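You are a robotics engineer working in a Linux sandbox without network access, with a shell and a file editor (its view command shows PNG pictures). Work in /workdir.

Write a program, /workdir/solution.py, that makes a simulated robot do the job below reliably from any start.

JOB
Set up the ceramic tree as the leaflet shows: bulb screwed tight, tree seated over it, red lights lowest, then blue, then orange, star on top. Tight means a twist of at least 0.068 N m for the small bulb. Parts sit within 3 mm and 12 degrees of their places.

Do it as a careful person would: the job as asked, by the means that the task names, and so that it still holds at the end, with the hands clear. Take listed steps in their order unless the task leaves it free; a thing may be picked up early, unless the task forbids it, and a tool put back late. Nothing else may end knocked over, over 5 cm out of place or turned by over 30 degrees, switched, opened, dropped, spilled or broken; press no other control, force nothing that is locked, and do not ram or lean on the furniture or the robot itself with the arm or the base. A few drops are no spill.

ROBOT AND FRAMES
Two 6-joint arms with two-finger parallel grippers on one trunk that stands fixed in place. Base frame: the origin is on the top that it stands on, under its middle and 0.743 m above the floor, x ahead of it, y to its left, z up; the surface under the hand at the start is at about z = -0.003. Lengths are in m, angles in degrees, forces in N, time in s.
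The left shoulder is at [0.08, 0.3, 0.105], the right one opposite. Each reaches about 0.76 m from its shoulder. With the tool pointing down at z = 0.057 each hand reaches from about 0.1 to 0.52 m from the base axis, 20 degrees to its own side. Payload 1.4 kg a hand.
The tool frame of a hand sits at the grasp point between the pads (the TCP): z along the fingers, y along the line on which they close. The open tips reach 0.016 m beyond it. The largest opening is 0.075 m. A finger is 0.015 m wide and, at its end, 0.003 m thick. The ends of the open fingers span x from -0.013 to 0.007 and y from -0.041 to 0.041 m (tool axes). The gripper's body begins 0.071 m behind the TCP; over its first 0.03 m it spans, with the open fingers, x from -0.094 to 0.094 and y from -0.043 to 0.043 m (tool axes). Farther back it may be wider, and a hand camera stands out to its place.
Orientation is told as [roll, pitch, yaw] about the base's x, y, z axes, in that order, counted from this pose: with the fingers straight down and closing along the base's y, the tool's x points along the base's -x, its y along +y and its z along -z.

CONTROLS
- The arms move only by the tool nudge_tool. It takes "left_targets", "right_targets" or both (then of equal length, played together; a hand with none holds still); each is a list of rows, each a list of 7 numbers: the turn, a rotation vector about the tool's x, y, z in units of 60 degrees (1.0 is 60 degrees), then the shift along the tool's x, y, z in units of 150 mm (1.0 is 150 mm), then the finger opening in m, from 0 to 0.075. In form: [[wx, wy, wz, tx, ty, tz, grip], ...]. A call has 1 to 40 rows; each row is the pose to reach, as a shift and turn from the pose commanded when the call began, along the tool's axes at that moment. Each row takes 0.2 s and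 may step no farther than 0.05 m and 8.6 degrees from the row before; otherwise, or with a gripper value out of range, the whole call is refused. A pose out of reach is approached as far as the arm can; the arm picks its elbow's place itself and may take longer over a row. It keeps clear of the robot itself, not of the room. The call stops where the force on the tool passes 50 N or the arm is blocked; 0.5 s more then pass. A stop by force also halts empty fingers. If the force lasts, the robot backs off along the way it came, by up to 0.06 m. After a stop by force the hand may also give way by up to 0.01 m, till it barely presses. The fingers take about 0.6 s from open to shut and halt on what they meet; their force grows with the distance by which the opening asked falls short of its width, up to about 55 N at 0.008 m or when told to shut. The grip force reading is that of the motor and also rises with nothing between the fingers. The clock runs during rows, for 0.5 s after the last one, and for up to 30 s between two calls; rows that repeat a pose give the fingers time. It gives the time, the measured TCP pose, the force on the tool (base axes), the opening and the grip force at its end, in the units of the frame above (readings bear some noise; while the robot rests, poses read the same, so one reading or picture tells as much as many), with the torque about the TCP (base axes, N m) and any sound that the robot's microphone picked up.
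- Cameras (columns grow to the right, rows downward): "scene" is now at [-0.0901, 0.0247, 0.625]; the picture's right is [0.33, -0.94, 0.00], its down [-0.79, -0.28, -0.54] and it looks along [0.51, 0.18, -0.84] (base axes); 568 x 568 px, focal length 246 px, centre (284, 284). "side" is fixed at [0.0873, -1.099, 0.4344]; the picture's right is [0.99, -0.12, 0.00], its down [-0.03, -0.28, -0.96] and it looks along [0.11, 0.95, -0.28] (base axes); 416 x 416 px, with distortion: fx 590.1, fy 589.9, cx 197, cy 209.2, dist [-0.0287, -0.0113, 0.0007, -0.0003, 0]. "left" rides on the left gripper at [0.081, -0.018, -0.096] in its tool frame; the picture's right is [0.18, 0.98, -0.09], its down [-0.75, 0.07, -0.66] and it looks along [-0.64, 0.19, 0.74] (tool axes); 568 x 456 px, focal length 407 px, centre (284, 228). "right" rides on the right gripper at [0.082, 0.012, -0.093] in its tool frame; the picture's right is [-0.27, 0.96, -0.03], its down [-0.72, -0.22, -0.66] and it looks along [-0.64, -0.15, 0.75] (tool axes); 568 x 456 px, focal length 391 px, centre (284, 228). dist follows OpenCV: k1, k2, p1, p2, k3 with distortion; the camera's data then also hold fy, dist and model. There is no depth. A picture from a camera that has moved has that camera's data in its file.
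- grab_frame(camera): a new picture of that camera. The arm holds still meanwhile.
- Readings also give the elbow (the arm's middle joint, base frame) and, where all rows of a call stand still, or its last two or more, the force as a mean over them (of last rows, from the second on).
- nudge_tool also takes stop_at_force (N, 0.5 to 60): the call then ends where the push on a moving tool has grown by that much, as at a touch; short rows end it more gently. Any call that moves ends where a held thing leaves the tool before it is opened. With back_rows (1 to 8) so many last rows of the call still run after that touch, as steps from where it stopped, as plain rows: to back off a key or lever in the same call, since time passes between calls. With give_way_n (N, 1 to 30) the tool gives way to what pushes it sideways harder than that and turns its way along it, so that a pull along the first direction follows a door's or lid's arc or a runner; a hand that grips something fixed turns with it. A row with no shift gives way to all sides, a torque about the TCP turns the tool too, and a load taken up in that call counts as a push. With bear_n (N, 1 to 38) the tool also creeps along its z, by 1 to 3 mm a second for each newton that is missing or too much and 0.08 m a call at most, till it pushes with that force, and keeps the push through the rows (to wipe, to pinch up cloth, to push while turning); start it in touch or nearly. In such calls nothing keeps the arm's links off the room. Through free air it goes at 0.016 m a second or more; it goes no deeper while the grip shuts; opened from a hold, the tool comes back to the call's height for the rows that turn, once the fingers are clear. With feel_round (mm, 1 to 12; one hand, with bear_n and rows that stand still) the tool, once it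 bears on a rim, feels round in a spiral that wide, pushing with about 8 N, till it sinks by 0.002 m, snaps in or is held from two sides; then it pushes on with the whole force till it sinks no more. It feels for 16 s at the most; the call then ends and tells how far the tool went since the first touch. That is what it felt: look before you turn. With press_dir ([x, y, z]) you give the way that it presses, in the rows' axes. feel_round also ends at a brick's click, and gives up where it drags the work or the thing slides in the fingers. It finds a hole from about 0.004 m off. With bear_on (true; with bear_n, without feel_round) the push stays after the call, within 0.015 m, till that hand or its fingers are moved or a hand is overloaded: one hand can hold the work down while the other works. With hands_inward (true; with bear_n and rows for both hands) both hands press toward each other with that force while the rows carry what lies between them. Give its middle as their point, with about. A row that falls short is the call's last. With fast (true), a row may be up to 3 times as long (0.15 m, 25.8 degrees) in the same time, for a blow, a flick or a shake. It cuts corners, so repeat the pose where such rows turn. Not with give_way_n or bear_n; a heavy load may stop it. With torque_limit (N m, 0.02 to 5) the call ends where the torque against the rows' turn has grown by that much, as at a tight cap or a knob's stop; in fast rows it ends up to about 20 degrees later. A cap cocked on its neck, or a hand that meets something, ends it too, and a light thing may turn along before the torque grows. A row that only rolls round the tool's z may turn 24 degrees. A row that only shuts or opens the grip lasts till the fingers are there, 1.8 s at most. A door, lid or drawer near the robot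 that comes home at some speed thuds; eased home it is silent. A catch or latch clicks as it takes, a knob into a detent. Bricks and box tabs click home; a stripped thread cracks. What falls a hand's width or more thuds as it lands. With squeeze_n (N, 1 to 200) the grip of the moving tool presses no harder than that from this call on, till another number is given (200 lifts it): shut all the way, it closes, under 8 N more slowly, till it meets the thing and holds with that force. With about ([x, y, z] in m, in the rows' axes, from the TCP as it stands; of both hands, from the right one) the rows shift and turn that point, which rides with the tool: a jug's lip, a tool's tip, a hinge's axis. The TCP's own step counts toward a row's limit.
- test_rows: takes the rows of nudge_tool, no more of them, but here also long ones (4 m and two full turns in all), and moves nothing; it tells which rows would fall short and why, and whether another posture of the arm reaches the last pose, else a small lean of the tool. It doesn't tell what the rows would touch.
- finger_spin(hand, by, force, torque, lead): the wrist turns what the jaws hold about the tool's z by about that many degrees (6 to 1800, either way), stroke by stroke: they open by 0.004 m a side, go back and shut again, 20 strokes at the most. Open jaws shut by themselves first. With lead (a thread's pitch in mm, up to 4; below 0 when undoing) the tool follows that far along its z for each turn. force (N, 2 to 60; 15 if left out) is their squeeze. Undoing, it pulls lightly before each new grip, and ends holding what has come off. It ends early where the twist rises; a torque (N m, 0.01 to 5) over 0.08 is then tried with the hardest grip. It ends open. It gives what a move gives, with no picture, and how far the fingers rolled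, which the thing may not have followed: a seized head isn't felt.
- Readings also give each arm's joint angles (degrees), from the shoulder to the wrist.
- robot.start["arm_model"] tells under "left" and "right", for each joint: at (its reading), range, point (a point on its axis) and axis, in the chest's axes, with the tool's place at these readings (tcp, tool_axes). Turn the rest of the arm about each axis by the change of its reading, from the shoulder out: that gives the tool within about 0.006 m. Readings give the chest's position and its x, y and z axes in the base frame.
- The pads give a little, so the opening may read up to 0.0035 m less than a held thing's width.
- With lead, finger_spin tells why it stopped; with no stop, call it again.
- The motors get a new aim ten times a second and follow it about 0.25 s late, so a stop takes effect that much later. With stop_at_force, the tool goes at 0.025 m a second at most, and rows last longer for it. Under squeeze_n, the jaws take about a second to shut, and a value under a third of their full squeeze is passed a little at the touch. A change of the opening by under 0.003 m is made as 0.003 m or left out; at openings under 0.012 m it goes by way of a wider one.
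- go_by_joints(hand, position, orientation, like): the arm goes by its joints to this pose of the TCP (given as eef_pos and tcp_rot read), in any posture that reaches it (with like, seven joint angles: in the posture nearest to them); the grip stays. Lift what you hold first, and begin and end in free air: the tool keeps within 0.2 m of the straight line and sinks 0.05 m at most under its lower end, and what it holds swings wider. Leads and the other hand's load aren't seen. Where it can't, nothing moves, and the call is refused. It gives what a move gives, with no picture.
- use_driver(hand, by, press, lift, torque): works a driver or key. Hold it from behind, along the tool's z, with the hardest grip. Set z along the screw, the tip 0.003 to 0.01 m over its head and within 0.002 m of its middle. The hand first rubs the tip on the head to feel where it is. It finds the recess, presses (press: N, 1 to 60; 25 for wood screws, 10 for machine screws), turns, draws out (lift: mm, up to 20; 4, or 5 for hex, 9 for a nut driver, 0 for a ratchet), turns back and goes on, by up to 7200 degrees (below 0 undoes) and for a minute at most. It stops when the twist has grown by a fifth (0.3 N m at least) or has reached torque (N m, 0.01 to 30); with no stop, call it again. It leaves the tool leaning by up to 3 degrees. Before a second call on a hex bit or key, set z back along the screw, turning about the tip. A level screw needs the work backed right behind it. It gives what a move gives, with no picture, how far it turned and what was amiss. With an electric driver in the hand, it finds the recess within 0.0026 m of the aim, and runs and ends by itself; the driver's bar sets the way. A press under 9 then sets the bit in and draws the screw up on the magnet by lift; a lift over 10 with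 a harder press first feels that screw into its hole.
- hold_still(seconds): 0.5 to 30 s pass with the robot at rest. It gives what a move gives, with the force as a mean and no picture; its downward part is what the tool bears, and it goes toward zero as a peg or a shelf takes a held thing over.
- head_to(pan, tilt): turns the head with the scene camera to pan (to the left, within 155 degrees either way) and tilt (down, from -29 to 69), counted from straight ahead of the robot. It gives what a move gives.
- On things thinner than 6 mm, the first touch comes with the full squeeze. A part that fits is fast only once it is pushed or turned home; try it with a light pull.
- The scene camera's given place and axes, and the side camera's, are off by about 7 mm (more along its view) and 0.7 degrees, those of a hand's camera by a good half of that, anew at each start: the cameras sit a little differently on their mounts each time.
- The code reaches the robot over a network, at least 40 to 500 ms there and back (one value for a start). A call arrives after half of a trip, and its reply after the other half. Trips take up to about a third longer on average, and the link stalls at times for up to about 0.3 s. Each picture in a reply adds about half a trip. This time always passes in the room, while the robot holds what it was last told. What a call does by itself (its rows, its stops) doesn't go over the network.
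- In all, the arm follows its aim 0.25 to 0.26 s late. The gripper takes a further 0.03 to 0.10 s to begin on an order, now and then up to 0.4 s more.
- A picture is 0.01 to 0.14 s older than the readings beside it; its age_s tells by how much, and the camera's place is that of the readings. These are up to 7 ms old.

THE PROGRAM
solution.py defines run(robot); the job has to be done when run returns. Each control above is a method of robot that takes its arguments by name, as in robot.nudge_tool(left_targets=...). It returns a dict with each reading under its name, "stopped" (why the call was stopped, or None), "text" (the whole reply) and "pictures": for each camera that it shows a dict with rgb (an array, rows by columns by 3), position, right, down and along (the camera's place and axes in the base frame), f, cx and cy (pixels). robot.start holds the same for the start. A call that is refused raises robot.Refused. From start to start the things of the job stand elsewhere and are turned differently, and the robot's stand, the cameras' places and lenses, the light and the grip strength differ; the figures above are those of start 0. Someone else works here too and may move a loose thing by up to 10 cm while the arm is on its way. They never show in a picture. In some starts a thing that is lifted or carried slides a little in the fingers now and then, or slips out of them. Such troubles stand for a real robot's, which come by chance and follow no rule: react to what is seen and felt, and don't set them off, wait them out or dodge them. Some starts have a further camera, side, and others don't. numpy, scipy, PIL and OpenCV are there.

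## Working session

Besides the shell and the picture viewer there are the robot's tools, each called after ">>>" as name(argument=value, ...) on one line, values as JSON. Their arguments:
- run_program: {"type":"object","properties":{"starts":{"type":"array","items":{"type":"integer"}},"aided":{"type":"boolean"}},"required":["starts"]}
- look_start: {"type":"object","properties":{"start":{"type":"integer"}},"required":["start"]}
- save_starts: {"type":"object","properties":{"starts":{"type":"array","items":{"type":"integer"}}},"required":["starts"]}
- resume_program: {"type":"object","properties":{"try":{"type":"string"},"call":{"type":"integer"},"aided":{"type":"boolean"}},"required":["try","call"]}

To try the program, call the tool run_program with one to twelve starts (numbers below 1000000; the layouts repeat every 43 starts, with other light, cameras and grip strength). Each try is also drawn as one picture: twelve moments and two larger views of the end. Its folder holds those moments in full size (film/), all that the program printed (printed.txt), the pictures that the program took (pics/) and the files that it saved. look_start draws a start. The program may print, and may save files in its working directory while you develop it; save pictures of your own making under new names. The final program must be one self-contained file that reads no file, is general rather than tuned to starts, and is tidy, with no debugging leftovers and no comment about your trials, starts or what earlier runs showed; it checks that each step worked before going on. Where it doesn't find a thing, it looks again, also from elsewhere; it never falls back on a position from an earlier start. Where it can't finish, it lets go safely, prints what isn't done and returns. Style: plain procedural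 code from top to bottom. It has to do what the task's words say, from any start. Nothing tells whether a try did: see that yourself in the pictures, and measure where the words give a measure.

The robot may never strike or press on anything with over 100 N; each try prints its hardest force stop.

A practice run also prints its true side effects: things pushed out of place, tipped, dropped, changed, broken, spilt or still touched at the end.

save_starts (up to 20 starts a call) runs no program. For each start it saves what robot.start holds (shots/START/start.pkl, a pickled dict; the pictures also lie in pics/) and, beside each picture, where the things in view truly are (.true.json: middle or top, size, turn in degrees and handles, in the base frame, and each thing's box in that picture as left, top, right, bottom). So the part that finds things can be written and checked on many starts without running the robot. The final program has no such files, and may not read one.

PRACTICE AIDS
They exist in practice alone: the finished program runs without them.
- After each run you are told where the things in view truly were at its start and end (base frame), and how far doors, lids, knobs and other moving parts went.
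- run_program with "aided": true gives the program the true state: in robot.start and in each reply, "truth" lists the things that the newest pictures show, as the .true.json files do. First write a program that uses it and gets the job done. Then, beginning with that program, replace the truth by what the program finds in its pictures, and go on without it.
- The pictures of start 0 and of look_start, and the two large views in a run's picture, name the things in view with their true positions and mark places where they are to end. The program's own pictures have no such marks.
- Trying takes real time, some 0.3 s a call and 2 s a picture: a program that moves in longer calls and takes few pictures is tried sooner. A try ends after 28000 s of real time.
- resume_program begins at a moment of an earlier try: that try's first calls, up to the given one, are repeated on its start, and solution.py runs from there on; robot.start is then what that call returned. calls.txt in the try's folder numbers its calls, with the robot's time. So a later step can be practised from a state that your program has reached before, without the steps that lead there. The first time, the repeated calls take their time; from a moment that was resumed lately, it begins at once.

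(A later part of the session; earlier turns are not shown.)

```bash
cd /workdir && cat src/j_find.py src/z_run.py
```

```text
# ---------------------------------------------------------------- finding things with the hands' cameras

def best_guess(views, thing, guesses):
    """Gives the thing the guess (carrier, pose, doubt) that the views bear out best; tells how each view went."""
    before, best = (S.x, S.P), None
    for guess in guesses:
        S.x, S.P = before[0].copy(), before[1].copy()
        set_pose(thing, *guess)
        score, verdicts = 0.0, []
        for view in views:
            verdicts.append(track(view, thing))
            if verdicts[-1] is not None:
                score += thing.fit.count * (thing.fit.share - 0.5) - 0.3 * min(thing.fit.surprise, 30)
            if not verdicts[0]:
                break
        if best is None or (bool(verdicts[0]), score) > best[0]:
            best = (bool(verdicts[0]), score), verdicts, S.x, S.P, thing.on, thing.anchor
    _, verdicts, S.x, S.P, thing.on, thing.anchor = best
    return verdicts


def hue_of(rgb):
    """0 for red, 60 for yellow, -120 for blue."""
    return np.arctan2(3 ** 0.5 * (rgb[1] - rgb[2]), 2 * rgb[0] - rgb[1] - rgb[2]) / DEG


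HUES = {"red": (-30, 15), "orange": (15, 36), "star": (30, 65), "blue": (-165, -95), "bulb": (-180, 180)}


def spots_of(view, kind):
    """The pixels of each patch that may be a thing of this kind that isn't known yet."""
    image = cv2.GaussianBlur(view.log @ np.float32(STANDS_OUT[SHAPES[kind][-1].colour]), (0, 0), 1.5)
    rise = cv2.morphologyEx(image, cv2.MORPH_TOPHAT, np.ones((45, 45) if kind in LIGHTS else (75, 75)))
    grounds = [SHAPES[name] for name in (("board",) if kind == "bulb" else LANDMARKS)]
    shapes = [shape for shape in hiders(view) if shape[0] not in grounds]
    if S.leaflet is not None:
        shapes.append((LEAFLET, inv(view.pose) @ S.leaflet, 0))
    rise *= 1 - cv2.dilate(covered(view, shapes), disc(3))
    spots = []
    for level in (0.6, 0.35, 0.2):
        labels, count = ndimage.label(cv2.morphologyEx(np.uint8(rise > level), cv2.MORPH_OPEN, disc(3)))
        for label in range(1, count + 1):
            inside = labels == label
            cloud = np.argwhere(inside)[:, ::-1]
            places = np.array([at_height(view, cloud.mean(0), z) for z in np.arange(0.02, 0.26, 0.02)])
            possible = np.r_[True, gap_at(places[1:], solids_of(the("tree"))) < 0.03]  # on the table or on the tree
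            distance = length(places - view.pose[:3, 3])
            area = len(cloud) * (distance / view.f / MM) ** 2 / (1 if kind in LIGHTS else 3)
            if ((possible & (area > 55) & (area < 560) & (distance < 0.45)).any()
                    and HUES[kind][0] < hue_of(np.median(view.rgb[inside], axis=0)) < HUES[kind][1]
                    and all(length(cloud.mean(0) - other.mean(0)) > 6 for other in spots)):
                spots.append(cloud)
    return spots


def over_board(point, margin=0.0):
    return (np.abs(point_of(inv(pose_of(the("board"))), point))[:2] < BOARD[:2] * MM * size() + margin).all()


def guesses_for(view, kind, cloud):
    """The ways in which a thing may stand or lie, so as to show as this patch."""
    s, middle, poses = size() * MM, shift(0, 0, MIDDLE[kind] * MM), []
    for on_board in (True, False):
        at = at_height(view, cloud.mean(0), (MIDDLE[kind] + 4 * on_board) * s)
        if over_board(at, -0.006) == on_board:
            tilt = 3 if on_board else 9
            doubt = doubt_of(np.array([4, 4, 0.6]), np.array([tilt, tilt, 10 if kind == "star" else 1]), middle)
            poses += [(shift(*at) @ turn(2, yaw * DEG), doubt) for yaw in range(0, 180, 20 if kind == "star" else 180)]
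        flat = at_height(view, cloud, (GIRTH[kind] + BOARD[2] * on_board) * s)
        if over_board(flat.mean(0), -0.006) == on_board:
            along = heading(np.linalg.eigh(np.cov(flat.T))[1][:, -1])
            doubt = doubt_of(np.array([4, 0.5, 5]), np.array([4, 18, 1]), middle)
            poses += [(shift(*flat.mean(0)) @ turn(2, along + yaw * DEG) @ turn(0, np.pi / 2), doubt)
                      for yaw in range(90, 450, 24 if kind == "star" else 60)]
    return [(None, shift(0, 0, -table_height()) @ T @ shift(0, 0, -MIDDLE[kind] * s), doubt) for T, doubt in poses]


def seated_guesses(view, kind, cloud):
    """The ways in which a thing may sit in a seat, so as to show as this patch."""
    middle, doubt = (0, 0, MIDDLE[kind] * MM), doubt_of(0.7, np.array([3, 3, 10 if kind == "star" else 1]))
    return [(seat.on, seat.anchor @ turn(2, yaw * DEG), doubt) for seat in seats_for(kind)
            if length(cloud - pixels(view, point_of(as_seen(view, seat_pose(seat)), middle))).min() < 6
            for yaw in range(0, 180, 15 if kind == "star" else 180)]


WARM = ("red", "orange")  # these are counted together
WANTED = {"star": 1, "red": 8, "blue": 4, "orange": 8, "bulb": 1}


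def alike(kind):
    return all_of(*WARM) if kind in WARM else all_of(kind)


def missing():
    return [kind for kind, count in WANTED.items() if len(alike(kind)) < count]


def sort_by_hue(light, views):
    """Notes a new light's hue. Once all eight warm ones are known, the four reddest are the red ones."""
    inside = lathe([(2, z) for z in range(16, 32, 3)], count=4) * MM
    colours = [sample(view.rgb, pixels(view, carry(as_seen(view, pose_of(light)), inside))) for view in views]
    light.hue = np.median(hue_of(np.concatenate(colours).T))
    lights = sorted(all_of(*WARM), key=lambda each: each.hue)
    if len(lights) == 8:
        for rank, each in enumerate(lights):
            each.kind = WARM[rank // 4]


def leaning_guesses(view, kind, cloud, others):
    """The ways in which a thing may lean, at the place where this patch and one in another view meet."""
    eye, ray = view.pose[:3, 3], view.pose[:3, :3] @ rays(view, cloud.mean(0))
    meetings = []
    for other in others:
        for patch in other.spots.get(kind, []):
            both = np.c_[ray, -other.pose[:3, :3] @ rays(other, patch.mean(0))]
            far = np.linalg.lstsq(both, other.pose[:3, 3] - eye, rcond=None)[0]
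            meetings.append((length(eye + both @ far - other.pose[:3, 3]), *(eye + ray * far[0] - UP * table_height())))
    miss, x, y, z = min(meetings, default=(1, 0, 0, 0))
    if miss > 3 * MM or not 0 < z < 0.27:
        return []
    doubt = doubt_of(3, np.array([18, 18, 1]), shift(0, 0, MIDDLE[kind] * MM))
    to_foot = shift(0, 0, -MIDDLE[kind] * MM * size())
    return [(None, shift(x, y, z) @ turn(2, yaw * DEG) @ turn(1, tilt * DEG) @ to_foot, doubt)
            for tilt, step in [(0, 360), (35, 60), (75, 45), (105, 45)] for yaw in range(0, 360, step)]


def find_small(view, earlier):
    """Adds the lights, bulb and star that a view shows together with at least one of the earlier ones."""
    view.spots = {}
    for kind in missing():
        view.spots[kind] = spots_of(view, kind)
        for cloud in view.spots[kind]:
            known = [pixels(view, (as_seen(view, pose_of(thing)) @ middle_of(thing))[:3, 3]) for thing in alike(kind)]
            if kind in missing() and all(length(cloud - uv).min() > 3 for uv in known):
                for guesser in (seated_guesses, guesses_for, functools.partial(leaning_guesses, others=earlier)):
                    if add_small(view, earlier, kind, guesser(view, kind, cloud)):
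                        break


def add_small(view, earlier, kind, guesses):
    """Adds a thing if a view and most of the earlier ones bear out one of the guesses."""
    if not guesses:
        return False
    thing = new_thing(kind, *guesses[0])
    at = spot_on(thing, (0, 0, MIDDLE[kind]))
    others = [other for other in earlier[::-1] if in_picture(other, pixels(other, point_of(inv(other.pose), at)), -40)]
    before = S.x.copy(), S.P.copy()
    verdicts = best_guess([view] + others[:5], thing, guesses) if others else [None]
    on_its_tip = pose_of(thing)[2, 2] < -0.6
    if not verdicts[0] or verdicts.count(True) < max(2, 2 * verdicts.count(False)) or on_its_tip:
        S.x, S.P = before
        forget(thing)
        return False
    if kind in WARM:
        sort_by_hue(thing, itertools.compress([view] + others, verdicts))
    S.log("found", thing.kind, thing.number, float(vars(thing).get("hue", 0)), verdicts, pose_of(thing)[:3, 3] / MM, "tilt", round(angle_between(pose_of(thing)[:3, 2], UP) / DEG))  # DEV
    middle = spot_on(thing, (0, 0, MIDDLE[kind]))
    if over_board(middle):
        ride_on(thing, the("board"))
    elif middle[2] > 0.04 and gap_at(middle, solids_of(the("tree"))) < 0.04:
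        ride_on(thing, the("tree"))
    return True


def survey(middle, radius, most):
    """Looks over a part of the table from all sides, till nothing is missing or for so many views."""
    points = GRID[::5, ::5] + UP * (table_height() + 0.008)
    points = points[(length((points - middle)[..., :2]) < radius) & (points[..., 0] > 0)]
    points += [UP * 0.018 * over_board(point, 0.002) for point in points]
    if length((pose_of(the("tree"))[:3, 3] - middle)[:2]) < radius and the("tree").on:
        points = np.r_[points, marks_of(the("tree")) + UP * 0.015]
    views, earlier = [], []
    try:
        while len(views) < most and len(points) and missing():
            view = keep_view(go_and_look(points, (0.19, 0.28), earlier))
            find_small(view, views)
            views.append(view)
    finally:
        S.spare_slots += [view.slot for view in views]


def marks_of(thing):
    """Points all over a thing, for choosing views of it."""
    if thing.kind == "board":
        points = np.r_[oblong(*BOARD, 2), HOLES]
    elif thing.kind == "tree":
        points = sum(CUPS.values(), [(0, 0, 187), (0, 0, 165)])
    elif thing.kind == "base":
        points = lathe([(61, 8), (25, 38), (8, 43)], count=6)
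    else:
        points = lathe([(3, 0), (GIRTH[thing.kind], MIDDLE[thing.kind]), (3, 1.65 * MIDDLE[thing.kind])], count=4)
    return carry(pose_of(thing), np.array(points) * MM * size())


def settle(thing):
    """Looks at the base, board or tree from close by, till two views agree on how it is turned."""
    period, yaws = {"base": (90, range(-40, 50, 10)), "board": (180, (0, 90, 180, 270)), "tree": (90, [0])}[thing.kind]
    earlier, last = [], None
    for _ in range(6):
        thing.sure = False
        view = go_and_look(marks_of(thing), (0.18, 0.26), earlier, thing, steep=(35, 75), gap=0.035)
        T = shift(*pose_of(thing)[:2, 3], 0) @ turn(2, heading(pose_of(thing)[:, 0]))
        if best_guess([view], thing, [(None, T @ turn(2, yaw * DEG), on_table(8, 5)) for yaw in yaws])[0]:
            yaw = heading(pose_of(thing)[:, 0])
            S.log("settle", thing.kind, view.camera, round(yaw / DEG))  # DEV
            if last is not None and abs(wrap(yaw - last, period * DEG)) < 5 * DEG:
                for each in [thing] + riders(thing):
                    each.sure, each.misses = True, 0
                return
            last = yaw
    forget(thing)


def scan_table(pan):
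    """Looks with the head camera for whichever of leaflet, base, board and tree aren't known."""
    for hand in SIDE:
        park(hand)
    if pan is not None:
        note(S.robot.head_to(pan=pan, tilt=55))
    view = take_picture("scene")
    if S.leaflet is None:
        S.leaflet = find_leaflet(view)
    for thing in filter(is_away, all_of(*LANDMARKS)):
        find_big(view, thing)
    return view


def correct_room(view):
    """Moves the leaflet and the bottles to where they are, now that the big things tell how the head camera sat."""
    back = inv(view.pose)
    for thing in all_of(*LANDMARKS):
        track(view, thing)
    view.pose = view.pose @ small_move(S.x[view.slot])

    def corrected(point):
        return at_height(view, pixels(view, point_of(back, point)), 0)

    for bottle in S.bottles:
        bottle.foot = corrected(bottle.foot)
    if S.leaflet is not None:
        left, right = (corrected(point_of(S.leaflet, (0, y, 0))) for y in (0.2, -0.2))
        S.log("leaflet moved", ((left + right) / 2 - S.leaflet[:3, 3]) / MM, "bottles", np.array([[*b.foot[:2], b.radius] for b in S.bottles]) * 100)  # DEV
        S.leaflet = shift(*(left + right) / 2) @ turn(2, heading(left - right) - np.pi / 2)


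def find_landmarks():
    """Makes sure of the base, board and tree."""
    things = all_of(*LANDMARKS)
    for pan in (15, 35, 0, -30):
        if any(is_away(thing) for thing in things):
            scan_table(pan)
        for thing in things:
            if not (thing.sure or is_away(thing) or is_away(the("tree"))):
                settle(thing)
    for thing in filter(is_away, things):
        raise Trouble("the %s was not found" % thing.kind)



# ---------------------------------------------------------------- the job

def get_ready():
    """Lifts both hands straight out of the work, measures how their cameras sit, and looks over the table."""
    first_view = take_picture("scene")
    for hand in SIDE:
        reset_aim(hand)
        raised = S.arm[hand].joints + np.array([0, -25, -3, 0, 0, 0]) * DEG
        raised[3] = 86 * DEG
        follow(hand, [raised, parked(hand)], pace=0.7)
        for opening in (0.04, 0.075):
            set_grip(hand, opening)
            find_fingers(hand)
    S.overview = keep_view(scan_table(None))
    find_bottles(S.overview)
    find_bottles(first_view)
    find_bottles(scan_table(-25))


def learn_arm(hand):
    """Looks at the big things from a few postures, so that the filter knows the arm's faults before it works."""
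    for kinds in (LANDMARKS, ["base"], ["board"]):
        points = np.concatenate([marks_of(the(kind)) for kind in kinds])
        with contextlib.suppress(Trouble):
            go_and_look(points, (0.19, 0.28), [], hands=[hand], gap=0.04)


def sits_in(thing, seat):
    """Whether a thing is within 3 mm and 12 degrees of a seat."""
    T = inv(seat_pose(seat)) @ pose_of(thing)
    if thing.kind == "bulb":  # anywhere along its thread
        T[2, 3] -= np.clip(T[2, 3], -0.009, 0.002)
    turned = abs(wrap(heading(T[:, 0]), np.pi / 2)) if thing.kind in ("star", "tree") else 0
    tilted = angle_between(T[:3, 2], UP)
    return thing.on not in SIDE and length(T[:3, 3]) < 0.003 and np.hypot(tilted, turned) < 12 * DEG


def still_to_do(kind):
    """The things of a kind that are in no seat, and the seats that are empty."""
    things, seats = all_of(kind), seats_for(kind)
    return ([thing for thing in things if not any(sits_in(thing, seat) for seat in seats)],
            [seat for seat in seats if not any(sits_in(thing, seat) for thing in things)])


def lose(thing):
    """Gives up a thing's place, so that it is searched for anew."""
    S.log("lost", thing.kind, thing.number)  # DEV
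    if thing.kind in LANDMARKS:
        for hand in SIDE:
            park(hand)
    else:
        middle = spot_on(thing, (0, 0, MIDDLE[thing.kind]))
        S.lost_at.append(middle)
        if thing.on in all_of("tree", "base"):  # it may still be there, so the arms go on keeping clear of it
            S.ghosts.append((thing.kind, rod(middle, middle, MIDDLE[thing.kind] * MM)))
    forget(thing)


def check_on(thing):
    """Looks at a thing from other sides; it counts as lost unless two views show it."""
    tree, earlier, shown = the("tree"), [], 0
    thing.checked, thing.misses = True, 0
    if thing.kind in LANDMARKS and not (tree.on and thing in (tree, tree.on)):
        return lose(thing)
    unsettle(thing, 400 * wobble(thing) + doubt_of(2, 2, middle_of(thing)) * (thing is tree))
    while len(earlier) < 3 + shown and shown < 2:
        shown += bool(go_and_look(marks_of(thing), (0.16, 0.24), earlier, thing, steep=(25, 75)).shown[thing])
    S.log("check_on", thing.kind, thing.number, shown, len(earlier))  # DEV
    if shown < 2 and not riders(thing) and not (thing.kind == "bulb" and S.tight):
        lose(thing)
    thing.misses = 0


def search():
    """Looks for missing things: where one was lost, round the board, then all over the table."""
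    for place in S.lost_at[::-1]:
        survey(place, 0.14, 7)
    survey(pose_of(the("board"))[:3, 3], 0.17, 3 if S.lost_at else 10)
    S.lost_at = []
    survey(np.array([0.3, 0, 0]), 0.5, 30)
    S.ghosts = [ghost for ghost in S.ghosts if ghost[0] in missing()]


def inspect():
    """Looks round the tree till each light and the star has been seen once more."""
    unseen, earlier = all_of("star", *LIGHTS), []
    points = np.array([spot_on(thing, (0, 0, 1.8 * MIDDLE[thing.kind])) for thing in unseen])
    while unseen and len(earlier) < 5:
        shown = go_and_look(points, (0.17, 0.26), earlier, steep=(25, 80)).shown
        unseen = [thing for thing in unseen if not shown[thing]]
    S.log("inspect", len(earlier), [thing.number for thing in unseen])  # DEV
    for thing in unseen:
        check_on(thing)
    S.inspected = True


def recover():
    """After a mishap: gets the hand clear, and finds out what has become of the thing that it worked on."""
    hand, thing = S.at_work
    arm, S.at_work = S.arm[hand], None
    thing.tries += 1
    if thing.on == hand and not is_holding(hand, thing):
        ride_on(thing, None)
    if thing.on == hand:
        unsettle(thing, 200 * wobble(thing))
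    else:
        thing.misses = MISSES
        unload(hand)
        if arm.grip == 0:
            set_grip(hand, max(arm.width + TO_TAKE, 0.022))
    try:
        lift_off(hand, LIFT[thing.kind] if thing.on == hand else 0.022)
    finally:
        S.arm[OTHER[hand]].busy = []


MISSES = 3  # so many pictures in a row against a thing's place call for a closer look


def take_stock():
    """Finds all things at first, and later those that aren't where they were."""
    for thing in all_of(*LANDMARKS):
        if thing.misses >= MISSES:
            check_on(thing)
    find_landmarks()
    for thing in list(S.things):
        if thing.misses >= MISSES and thing.kind not in LANDMARKS:
            check_on(thing)
    if not S.surveyed:
        correct_room(S.overview)
        for hand in SIDE:
            learn_arm(hand)
    if S.lost_at or not S.surveyed:
        S.surveyed = True
        search()


def go_on_with(thing):
    """After a mishap with a thing that is still held: tries once more to seat it, or sets it down to begin anew."""
    seats = still_to_do(thing.kind)[1]
    due = next(kind for kind in ORDER if still_to_do(kind)[1])
    if thing.kind == due != "tree" and thing.tries % 3 and thing.misses < MISSES and seats[0].on.misses < 2:
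        move = next_move([thing], seats)
        if move.cost < AWKWARD:
            return carry_out(move)
    put_aside(thing.on, thing)
    thing.misses = MISSES
    the("base").sure &= thing.kind != "tree"


def get_on_with(move):
    """Carries out a move, unless its thing lies in so tight a place that it is better pushed out first."""
    thing, cost = move.thing, move.cost + 5 * min(move.thing.tries, 2)
    if cost > 1.5 * AWKWARD and spot_on(thing, (0, 0, MIDDLE[thing.kind]))[2] < table_height() + 0.03:
        push_cost, *how = best_push(thing)
        if push_cost < cost - EXTRA_MOVE:
            return push(thing, *how)
    if not np.isfinite(cost):
        lose(thing)
        raise Trouble("no way was found to take the %s to its place" % thing.kind)
    carry_out(move)


def do_next():
    """Does the next piece of the job; False if there is none that can be done."""
    for thing in riders("left") + riders("right"):
        go_on_with(thing)
        return True
    take_stock()
    for kind in ORDER:
        loose, seats = still_to_do(kind)
        doubtful = [thing for thing in loose if not thing.checked]
        if doubtful:
            check_on(doubtful[0])
        elif seats and loose:
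            get_on_with(move_for_tree() if kind == "tree" else next_move(loose, seats))
        elif seats:
            search()
            return bool(still_to_do(kind)[0])
        elif kind == "bulb" and not S.tight:
            screw_in()
        else:
            continue
        return True
    if S.inspected:
        return False
    inspect()
    return True


def finish():
    """Sets down what is held, takes the hands away, and tells what isn't done."""
    for hand in SIDE:
        with contextlib.suppress(Trouble):
            for thing in riders(hand):
                put_aside(hand, thing)
    for hand in SIDE:
        with contextlib.suppress(Trouble):
            park(hand)
    undone = ["%d x %s not in place" % (len(still_to_do(kind)[1]), kind) for kind in ORDER if still_to_do(kind)[1]]
    undone += ["bulb not tight"] * (not S.tight)
    print("Not done: " + ", ".join(undone) if undone else "The tree is set up.")


def run(robot):
    begin(robot)
    get_ready()
    mishaps = 0
    for _ in range(110):
        S.snap("next")  # DEV
        try:
            if S.at_work:
                recover()
            if mishaps == 9 or not do_next():
                break
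            mishaps = 0
        except Exception as trouble:
            S.log("TROUBLE", trouble if isinstance(trouble, Trouble) else traceback.format_exc())  # DEV
            print("Mishap:", trouble)
            mishaps = min(mishaps + 1, 9)
    finish()
```

```bash
cd /workdir && grep -v SNAP runs/030_start110/log.txt | sed -n 1,45p | cut -c1-160; echo ...; grep -v SNAP runs/030_start110/log.txt | sed -n '358,$p' | grep -v -E ' bring | pull |width' | cut -c1-160
```

```text
14 14s p6 find_big base 0.915 [334.6,117.2]
14 14s p6 find_big tree 0.585 [409.9,322.0]
14 14s p6 find_big board 0.736 [275.7,-142.1]
18 27s p8 settle base left 15
20 32s p9 settle base left 15
31 61s p12 pull [-0.3,2.6,-3.3,0.1,-0.0,-0.9]
36 73s p13 pull [-1.1,0.3,1.1,-2.0,-0.4,-1.2]
42 86s p15 pull [1.2,-0.1,-0.6,0.9,1.1,-0.4]
45 89s p16 find_big tree 0.585 [441.1,264.7]
47 95s p17 settle tree left 15
49 99s p18 settle tree left 16
51 103s p19 settle board left -102
53 107s p20 settle board left -101
53 107s p20 leaflet moved [5.9,6.2,-1.9] bottles [[45.3,-43.0,3.4],[33.5,52.7,2.7],[38.0,62.5,2.7]]
72 142s p28 found star 27 0 [True, True] [348.3,-170.8,-3.4] tilt 0
72 142s p28 found red 30 11.4 [True, True] [305.4,-118.8,-3.5] tilt 0
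72 142s p28 found blue 31 0 [True, True] [290.6,-24.2,-1.0] tilt 91
72 142s p28 found orange 37 28.1 [True, True] [263.4,-111.8,-3.3] tilt 1
75 157s p29 found red 55 11.6 [True, True, None] [372.3,-224.5,-7.9] tilt 2
75 157s p29 found red 56 9.6 [True, None, True] [384.2,-153.7,-1.1] tilt 91
75 157s p29 found blue 57 0 [True, True, None] [319.2,-252.4,-1.8] tilt 89
75 157s p29 found blue 59 0 [True, True, None] [271.7,-69.8,-3.5] tilt 1
77 165s p30 found red 68 10.1 [True, None, True, None] [383.4,-9.4,-7.9] tilt 1
77 165s p30 found blue 69 0 [True, None, True] [291.4,-336.8,-1.6] tilt 89
77 165s p30 found orange 70 28.3 [True, None, True, None] [356.4,-49.9,-7.5] tilt 1
82 185s p31 found orange 91 26.6 [True, None, None, None, True] [161.0,-27.4,-8.1] tilt 1
85 199s p32 found orange 114 26.4 [True, None, None, True, None, None] [247.3,-196.0,-3.3] tilt 0
86 210s p32 pull [1.9,0.2,-0.9,0.9,0.9,1.2]
95 238s p35 found bulb 152 0 [True, True, None, True, True, True] [364.8,-87.8,-4.4] tilt 1
95 238s p35 move bulb 152 left ('bulb', 0) cost 0.766 lean 0
107 262s p39 take bulb 152 miss [-0.3,-1.1,0.2,-1.2,0.4,-0.2]
108 265s p39   width 20.9 22.7 force 14.5
122 286s p45   bring bulb 10 [-0.3,-0.2,-0.0] slip [-0.1,-2.4,0.2,-4.8,-0.2,-0.7] [1.7,-1.5,-0.1] 
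125 288s p47   bring bulb 4 [-0.7,0.2,-0.9] slip [-0.1,-2.5,0.2,-4.9,-0.1,-0.7] [2.3,-0.1,0.0] 
128 290s p49   bring bulb 0 [0.3,0.2,-0.4] slip [-0.1,-2.5,0.2,-5.0,-0.2,-0.7] [0.5,-1.2,-0.2] 
136 299s p53 put bulb [0.2,0.2,0.4,-0.3,0.2,0.0]
161 340s p56     [1.0,-0.8,6.4] [0.3,-0.5,0.5,0.2,0.2,-0.2]
164 342s p57 stroke 150 squeeze 6 twist 0.0122 idle 0.0211 height 35.5
173 361s p58     [2.3,0.2,6.3] [0.1,-0.5,0.8,0.1,0.2,-0.1]
176 364s p59 stroke 300 squeeze 6 twist -0.0211 idle 0.0211 height 34.3
185 383s p60     [1.2,0.1,5.1] [-0.1,-0.2,2.2,0.7,0.1,-0.5]
188 385s p61 stroke 450 squeeze 6 twist 0.0156 idle 0.0211 height 33.3
199 407s p62     [1.4,-1.9,6.6] [-0.3,0.3,0.6,0.4,0.1,0.0]
202 409s p63 stroke 600 squeeze 6 twist 0.00222 idle 0.0211 height 32.2
231 452s p64     [1.0,-0.5,5.1] [-0.5,0.3,2.0,0.0,0.2,-0.1]
...
1812 4069s p502 put red [-0.1,-0.0,-0.1,-1.0,-0.3,-0.3]
1824 4099s p506 check_on orange 430 2 4
1824 4099s p506 move blue 59 left ('blue', 0) cost 1.07 lean -10
1830 4115s p508 flip 430
1834 4117s p510 take blue 59 miss [-0.0,0.6,-0.8,-0.6,-0.4,0.1]
1856 4149s p518 put blue [-0.1,0.1,0.3,0.3,0.1,0.2]
1856 4149s p518 move blue 57 right ('blue', 2) cost 2.52 lean 60
1867 4168s p522 take blue 57 miss [-0.3,0.1,-0.6,0.4,-1.0,0.3]
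1893 4204s p531 put blue [-0.7,0.2,0.7,0.4,1.7,-7.2]
1893 4204s p531 move blue 69 right ('blue', 3) cost 2.62 lean -70
1909 4224s p535 take blue 69 miss [-1.2,-0.3,-0.9,0.5,0.1,0.5]
1938 4260s p549 put blue [0.2,-0.0,0.1,0.2,0.6,0.3]
1938 4260s p549 move blue 31 left None cost 7.95 lean 100
1951 4290s p553 take blue 31 miss [-0.1,0.2,1.0,0.8,0.8,0.1]
1969 4317s p560 put blue [6.5,0.2,0.2,-0.3,1.1,-1.4]
1969 4317s p560 move blue 31 left ('blue', 1) cost 1.92 lean 60
1979 4326s p564 take blue 31 miss [0.3,0.3,-0.7,-0.0,0.2,0.0]
2004 4362s p573 put blue [0.3,-0.3,0.4,0.1,-1.2,-0.3]
2011 4380s p576 check_on orange 430 0 3
2011 4380s p576 lost orange 430
2015 4387s p578 found red 437 7.48 [True, True] [146.5,-143.4,-1.2] tilt 90
2015 4387s p578 move red 437 right None cost 11.6 lean 100
2032 4424s p582 take red 437 miss [0.1,0.3,1.3,1.5,0.0,0.7]
2049 4442s p589 put red [-2.4,0.0,-0.5,-1.0,-0.0,-0.6]
2049 4442s p589 move red 437 right ('red', 3) cost 6.01 lean -60
2061 4468s p593 take red 437 miss [-0.1,0.0,-0.9,-0.4,-0.3,0.0]
2093 4517s p607 put red [0.1,-0.1,-0.1,0.3,0.3,-0.1]
2109 4559s p611 check_on orange 114 1 4
2109 4559s p611 lost orange 114
2119 4587s p614 found orange 442 24.3 [True, None, True] [424.0,122.1,-1.1] tilt 90
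2119 4587s p614 move orange 91 left ('orange', 0) cost 0.922 lean -40
2133 4611s p618 take orange 91 miss [-0.1,0.0,0.8,-2.6,-0.7,-0.1]
2164 4651s p632 put orange [0.0,-0.1,-0.1,0.2,0.4,-0.5]
2164 4651s p632 move orange 37 left ('orange', 1) cost 1.19 lean -30
2177 4677s p636 take orange 37 miss [0.3,-0.8,0.4,0.2,-0.3,0.2]
2205 4712s p650 put orange [0.0,-0.3,0.1,-0.1,-0.0,-0.1]
2214 4734s p652 check_on blue 59 2 2
2214 4734s p652 move orange 70 right ('orange', 2) cost 2.14 lean -30
2226 4750s p656 take orange 70 miss [-0.8,-0.9,-0.7,-0.3,-0.3,-0.8]
2253 4784s p670 put orange [0.1,-0.1,-0.3,-0.7,-0.2,0.0]
2253 4784s p670 best push 64.3
2253 4784s p670 push orange 442 left [-11.2,-25.6,0.0]
2267 4831s p673 lost orange 442
2271 4837s p675 found orange 447 23.5 [True, True] [418.8,98.5,-0.7] tilt 91
2271 4837s p675 best push 37
2271 4837s p675 push orange 447 right [47.6,33.1,0.0]
2290 4893s p678 lost orange 447
2296 4907s p680 found orange 449 24.9 [True, True] [456.9,111.2,-1.0] tilt 90
2296 4907s p680 move orange 449 right ('orange', 3) cost 4.3 lean 60
2313 4934s p684 take orange 449 miss [0.2,-0.7,-0.8,0.2,-0.6,0.4]
2335 4968s p690 !! nudge_tool stopped in row 5 (right hand): the held thing left the tool; the commanded pose is now the measured one right joints allow a turn 
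2337 4970s p690 TROUBLE the orange has left the fingers
2344 4982s p692 check_on orange 449 2 2
2344 4982s p692 move star 27 left ('star', 0) cost 0.2 lean -50
2360 5006s p696 take star 27 miss [-0.3,-0.6,0.7,0.6,0.3,0.6]
2388 5042s p710 put star [0.3,0.1,-0.5,-0.2,0.3,-0.2]
2404 5084s p714 inspect 4 []
2406 5090s p714   0 base [339.1,126.8,14.6] tilt 0 yaw 13
2406 5090s p714   1 tree [338.5,126.8,117.5] tilt 0 yaw 14
2406 5090s p714   2 board [280.2,-135.6,0.8] tilt 0 yaw -101
2406 5090s p714   27 star [338.8,126.5,232.4] tilt 0 yaw 13
2406 5090s p714   30 red [375.6,188.8,50.5] tilt 1 yaw 44
2406 5090s p714   31 blue [324.2,183.0,96.4] tilt 1 yaw 12
2406 5090s p714   37 orange [301.7,148.8,142.2] tilt 1 yaw -44
2406 5090s p714   55 red [300.9,65.0,50.3] tilt 0 yaw -52
2406 5090s p714   57 blue [282.5,112.5,96.3] tilt 1 yaw 77
2406 5090s p714   59 blue [394.8,141.8,96.3] tilt 1 yaw 179
2406 5090s p714   68 red [276.2,164.2,50.6] tilt 1 yaw -21
2406 5090s p714   69 blue [352.4,71.0,96.0] tilt 1 yaw 160
2406 5090s p714   70 orange [316.8,90.1,142.2] tilt 1 yaw -36
2406 5090s p714   91 orange [360.4,163.5,142.6] tilt 1 yaw -18
2406 5090s p714   152 bulb [339.0,126.8,49.7] tilt 0 yaw 159
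2406 5090s p714   437 red [400.2,89.3,50.3] tilt 3 yaw -166
2406 5090s p714   449 orange [374.7,104.5,142.3] tilt 1 yaw -154
2406 5090s p714 size 1.018 table -7.3 real 5503 cpu 1455
```

```bash
cd /workdir && cat src/k_grasp.py
```

```text
# ---------------------------------------------------------------- choosing how to hold a thing and where to take it
# A hold is the tool's pose in the thing's frame. Costs are in rough units; inf means that it can't be done.

LIFT = {"tree": 0.07, "star": 0.022, "bulb": 0.024, **dict.fromkeys(LIGHTS, 0.022)}  # how far it goes straight up
LENGTH = {"bulb": GLASS[-1][1], **dict.fromkeys(LIGHTS, HEAD[-1][1])}
TO_TAKE, TO_LET_GO = 0.010, 0.006  # how much wider than a thing the fingers open
STAR_SPAN = 44.1  # between its two side points
EXTRA_MOVE, AWKWARD = 2.5, 12


def width_of(kind, hold):
    if kind == "star" and abs(hold[0, 1]) > 0.7:
        return STAR_SPAN * MM * size()
    return (LENGTH[kind] if kind in LENGTH and abs(hold[2, 1]) > 0.7 else 2 * GIRTH[kind]) * MM * size()


def holds_for(kind):
    """Holds across a thing, with each lean of the tool, and end to end, with their costs."""
    spots = {  # height on the thing, turn about it, x and z of the point between the pads, cost
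        "tree": [(176, spin, 0, 5, 0) for spin in range(0, 90, 10)], "bulb": [(32, 0, 0, 8, 0), (32, 0, 0, 11, 0.5)],
        "star": [(41, 0, 0, 7, 0), (46, 0, 0, 10, 0.4), (45.7, 90, 1, 11.5, 3)],
    }.get(kind, [(21, 0, 1, 10, 0), (23, 0, 1, 11.5, 0.3), (25, 0, 1, 12.5, 1.2), (20, 0, -1, 12.5, 0.4),
                 (20, 0, 3, 12.5, 0.4)])
    holds, costs = [], []
    for (height, spin, x, z, cost), lean in itertools.product(spots, range(-130, 131, 10)):
        holds.append(shift(0, 0, height * MM * size()) @ turn(2, spin * DEG) @ turn(1, np.pi + lean * DEG)
                     @ shift(-x * MM, 0, -z * MM))
        end_on = np.exp(-((lean - 36) / 20) ** 2) * (kind in LENGTH)  # the camera would look along its axis
        costs.append(cost + 1.5 * end_on + 0.004 * abs(lean) + 2 * (kind == "bulb" and lean != 0))
    for (x, z, cost), way in itertools.product([(0, 11, 3), (3, 12, 3.5), (-1, 13, 3.7)] * (kind in LENGTH), (1, -1)):
        holds.append(shift(0, 0, LENGTH[kind] * MM * size() / 2) @ turn(0, way * np.pi / 2)
                     @ shift(-x * MM, 0, -z * MM))
        costs.append(cost)
    return np.array(holds), np.array(costs)


def spins_for(kind, T, giving):
    """The turns about its own axis that make no difference to a thing at the pose T; the first one levels it."""
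    step = {"star": (180, 90), "tree": (90, 90)}.get(kind, (15, 7.5))[giving]
    return turn(2, heading(T[2]) * (kind in LENGTH) + np.arange(0, 360, step) * DEG)


def work_cost(hand, tools, opening, lift, without, sights):
    """What it costs to go down to, and up from, each pose of the tool, while seeing some points."""
    shape, tools = tools.shape[:-2], tools.reshape(-1, 4, 4)
    raised = shift(0, 0, np.array([0, 0.5, 1]) * lift)[:, None] @ tools
    q = joints_for(hand, raised)
    room = joint_room(hand, q).min(0)
    cost = np.where(room > DEG, 1.5 * np.clip(1 - room / (14 * DEG), 0, 1) ** 2 + 3 * (room < 4 * DEG), np.inf)
    things = things_solids(without)
    for level, solids in [(0, things), (2, things), (1, things), (0, room_solids(hand))]:
        left = np.flatnonzero(np.isfinite(cost))
        if len(left):
            gap = clearance(hand, q[level, left], solids, opening, tip_slack=0.007, far=0.01) / MM
            brushing = (gap < 1.2) * (AWKWARD + 2 * (1.2 - gap))
            cost[left] += np.where(gap > -5, (np.maximum(9 - gap, 0) / 5.5) ** 2 + brushing, np.inf)
    left = np.flatnonzero(np.isfinite(cost))
    if len(left):
        cost[left] += 1 - in_sight(hand, raised[2, left], sights, opening, things).mean(1)
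    return cost.reshape(shape)


def cost_table(kind, T, holds, without, giving):
    """The cost of taking a thing from the pose T, or of giving it up there, by hand, hold and spin."""
    tools = T @ spins_for(kind, T, giving) @ holds[:, None]
    heights = (165, 187) if kind == "tree" else (13, 16) if giving else (13, 1.5 * MIDDLE[kind])
    sights = carry(T, lathe([(4, z) for z in heights], count=3) * MM * size())
    openings = np.array([width_of(kind, hold) for hold in holds]) + (TO_LET_GO if giving else TO_TAKE)
    table = np.zeros((2,) + tools.shape[:2])
    for (k, hand), opening in itertools.product(enumerate(SIDE), set(openings)):
        these = openings == opening
        table[k, these] = work_cost(hand, tools[these], opening, LIFT[kind], without, sights)
        if kind == "tree":  # a wrist that leans far to one side would tilt it on the way
            table[k] += np.nan_to_num(joints_for(hand, tools)[..., 4] / (33 * DEG)) ** 4
    flat = np.maximum(angle_between(tools[..., :3, 2], -UP) / DEG - 55, 0)  # from the side a hole is harder to hit
    return table + 0.1 * flat


def seat_pose(seat):
    return footing(seat, S.x)


def seats_for(kind):
    """The places where things of this kind belong."""
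    if kind in ("bulb", "tree"):
        on, places = the("base"), [(0, 0, 29.5 if kind == "tree" else 36)]
    else:
        on, places = the("tree"), [(x, y, z - STEM[-1][1]) for x, y, z in CUPS.get(kind, [(0, 0, 187)])]
    return [Record(name=(kind, k), on=on, anchor=shift(*np.array(place) * MM)) for k, place in enumerate(places)]


def free_spots(thing):
    """Places where there is room for a thing, so near to the work or to its own place that they are on the table."""
    home = (thing.taken_from if thing.on in SIDE else pose_of(thing))[:3, 3] * (1, 1, 0)
    table = [rod(pose_of(the("board"))[:3, 3], pose_of(the("base"))[:3, 3], 0.25), rod(home, home, 0.06)]
    spots = GRID[::3, ::3].reshape(-1, 3)
    spots = spots[(spots[:, 0] > 0.14) & (length(spots) < 0.55) & (gap_at(spots, table) < 0)]
    solids = things_solids([thing]) + room_solids("left") + room_solids("right")
    return spots[gap_at(spots + UP * (table_height() + 0.01), solids) > (0.09 if thing.kind == "tree" else 0.05)]


def stops_for(thing):
    """Places where a thing can be put down in order to take it anew: holes of the board, free spots on the table."""
    kind, board, stops = thing.kind, the("board"), []
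    for x, y, z in {"tree": [], "bulb": [BULB_HOLE], "star": HOLES + [STAR_HOLE]}.get(kind, HOLES):
        if gap_at(spot_on(board, (x, y, z + 10)), things_solids([thing, board])) > 0.016:
            stops.append(Record(name=None, on=board, anchor=shift(x * MM, y * MM, (z - STEM[-1][1]) * MM)))
    lying = shift(0, 0, GIRTH[kind] * MM * size()) @ turn(0, np.pi / 2) @ shift(0, 0, -MIDDLE[kind] * MM)
    for x, y, _ in S.random.permutation(free_spots(thing))[:24]:
        T = shift(x, y, 0) @ turn(2, S.random.uniform(0, 2 * np.pi))
        stops.append(Record(name=None, on=None, anchor=T if kind == "tree" else T @ lying))
    return stops


def hold_on(thing):
    return inv(pose_of(thing)) @ tool_at(thing.on)


def plan_moves(thing, seats, stops=()):
    """For each seat, the first move on the cheapest way there, by up to two stops."""
    kind = thing.kind
    holds, hold_costs = holds_for(kind)
    spins = spins_for(kind, pose_of(thing), False)
    if thing.on in SIDE:
        holds, hold_costs = np.r_[holds, [hold_on(thing)]], np.r_[hold_costs, 0]
        taking = np.full((2, len(holds), 1), np.inf)
        taking[list(SIDE).index(thing.on), -1] = 0
    else:
        taking = cost_table(kind, pose_of(thing), holds, [thing], False)
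        tools = pose_of(thing) @ spins @ holds[:, None]
        for hand, tool in thing.failed:  # what went wrong before is not tried again so soon
            taking[list(SIDE).index(hand)] += 2 * np.exp(-((tools - tool)[..., :3, :3] ** 2).sum((-1, -2)) / 0.8)
    places = list(seats) + list(stops)
    giving = np.array([cost_table(kind, seat_pose(place), holds, [thing], bool(place.name)).min(2) for place in places])
    for hand, hold in thing.missed:
        giving[:len(seats), list(SIDE).index(hand)] += 5 * np.exp(-((holds - hold)[:, 2, :3] ** 2).sum(-1) / 0.15)
    first = (taking.min(2) + hold_costs + giving).reshape(len(places), -1)
    first += [[0 if place.name else 2 * apart(seat_pose(place), pose_of(thing))] for place in places]
    step = (giving[:, None] + giving + hold_costs).min((2, 3)) + EXTRA_MOVE
    step[:len(seats)] = np.inf
    np.fill_diagonal(step, 0)
    total = first.min(1)[:, None] + (step[:, :, None] + step).min(1)
    moves = []
    for goal in range(len(seats)):
        place = total[:, goal].argmin()
        hand, hold = divmod(first[place].argmin(), len(holds))
        moves.append(Record(thing=thing, cost=total[place, goal], hand=list(SIDE)[hand], to=places[place],
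                            hold=spins[taking[hand, hold].argmin()] @ holds[hold], seat=seats[goal]))
    return moves


def share_out(things, seats):
    """Straight moves that give each thing a seat of its own as cheaply as can be, the cheapest first."""
    moves = [plan_moves(thing, seats) for thing in things]
    costs = np.array([[min(move.cost, 7 + 0.001 * min(move.cost, 99)) for move in row] for row in moves])
    chosen = [moves[i][j] for i, j in zip(*linear_sum_assignment(costs))]
    return sorted(chosen, key=lambda move: min(move.cost, 7) + 2 * move.thing.tries)


def taking_cost(thing, without=()):
    holds, hold_costs = holds_for(thing.kind)
    return (cost_table(thing.kind, pose_of(thing), holds, [thing, *without], False).min((0, 2)) + hold_costs).min()


def apart(a, b):
    """The level distance between two poses."""
    return length((a - b)[:2, 3])


def move_aside(thing, other, distance):
    """The cheapest move that takes a thing this far from another one."""
    stops = [stop for stop in stops_for(thing) if apart(seat_pose(stop), pose_of(other)) > distance
             and apart(seat_pose(stop), pose_of(the("base"))) > 0.15]
    moves = plan_moves(thing, stops) if stops else []
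    return min(moves, key=lambda move: move.cost + EXTRA_MOVE * (move.to.on is None), default=Record(cost=np.inf))


def next_move(things, seats):
    """The next move toward filling the seats; where none is good, one that makes room."""
    moves = []
    for move in share_out(things, seats):
        if move.cost > 4.5:
            move = plan_moves(move.thing, [move.seat], stops_for(move.thing))[0]
        if move.cost < AWKWARD:
            return move
        moves.append(move)
    for thing in things if things[0].on not in SIDE else ():
        reach = {other: 0.2 if other.kind == "tree" else 0.08 for other in all_of(*ORDER)
                 if other is not thing and other.on in (None, the("board"))}
        near = sorted((other for other in reach if apart(pose_of(other), pose_of(thing)) < reach[other]),
                      key=lambda other: apart(pose_of(other), pose_of(thing)) / reach[other])
        if taking_cost(thing, near) < taking_cost(thing) - EXTRA_MOVE:
            for other in near:
                move = move_aside(other, thing, reach[other])
                if move.cost < AWKWARD:
                    return move
    return min(moves, key=lambda move: move.cost)


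FINGERTIP = np.array([0.0015, 0, 0.014])


def best_push(thing):
    """The cost, the hand, the tool's first pose and the shift by which to push a thing out of a tight place."""
    middle, balls = spot_on(thing, (0, 0, MIDDLE[thing.kind])), balls_of(thing.kind, pose_of(thing))
    ground = table_height() + BOARD[2] * MM * size() * over_board(middle)
    walls = things_solids([thing, the("board")] if over_board(middle) else [thing])
    walls += room_solids("left") + room_solids("right")
    tools = (turn(2, np.arange(0, 360, 20) * DEG)[:, None, None] @ turn(0, np.array([-25, 0, 25]) * DEG)[:, None]
             @ turn(1, np.arange(130, 231, 20) * DEG)).reshape(-1, 4, 4) @ shift(*-FINGERTIP)
    lowest = (carry(tools, FINGER_BALLS[:, :3])[..., 2] - FINGER_BALLS[:, 3]).min(1)
    tools = shift(0, 0, ground + 0.002 - lowest) @ tools
    anchor, pose, best = thing.anchor, pose_of(thing), (np.inf,)
    for way in turn(2, heading(pose[:, 2]) + np.arange(0, 360, 30) * DEG)[:, :3, 0]:
        back = ((middle - balls[:, :3]) @ way + balls[:, 3]).max() + 0.011
        first = shift(*(middle - back * way)[:2], 0) @ tools
        gaps = [(gap_at(balls[:, :3] + k * 0.01 * way, walls) - balls[:, 3]).min() for k in range(6)]
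        for far in (far for far in (2, 5) if min(gaps[:far + 1]) > min(gaps[0], 0) - 0.002):
            thing.anchor = anchor @ shift(*far * 0.01 * way @ pose[:3, :3])
            after, thing.anchor = min(taking_cost(thing), 40) + S.random.uniform(0, 2), anchor
            for hand in SIDE:
                cost = after + sum(work_cost(hand, shift(*way * step) @ first, 0.003, 0.022, [thing], middle[None])
                                   for step in (0, far * 0.01 + 0.008)) / 2
                if cost.min() < best[0]:
                    best = cost.min(), hand, first[cost.argmin()], way * (far * 0.01 + 0.008)
    S.log("best push", best[0])  # DEV
    return best


def move_for_tree():
    """Seats the tree, but first takes away what would then be hard to get at under its branches."""
    tree, seat = the("tree"), seats_for("tree")[0]
    near = [thing for thing in all_of("star", *LIGHTS) if apart(pose_of(thing), seat_pose(seat)) < 0.15]
    if tree.on is None:
        before, tree.on, tree.anchor = tree.anchor, seat.on, seat.anchor
        hemmed_in = [thing for thing in near if taking_cost(thing) > 3]
        tree.on, tree.anchor = None, before
        for thing in hemmed_in:
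            move = move_aside(thing, seat.on, 0.15)
            if move.cost < AWKWARD:
                return move
    return next_move([tree], [seat])
```

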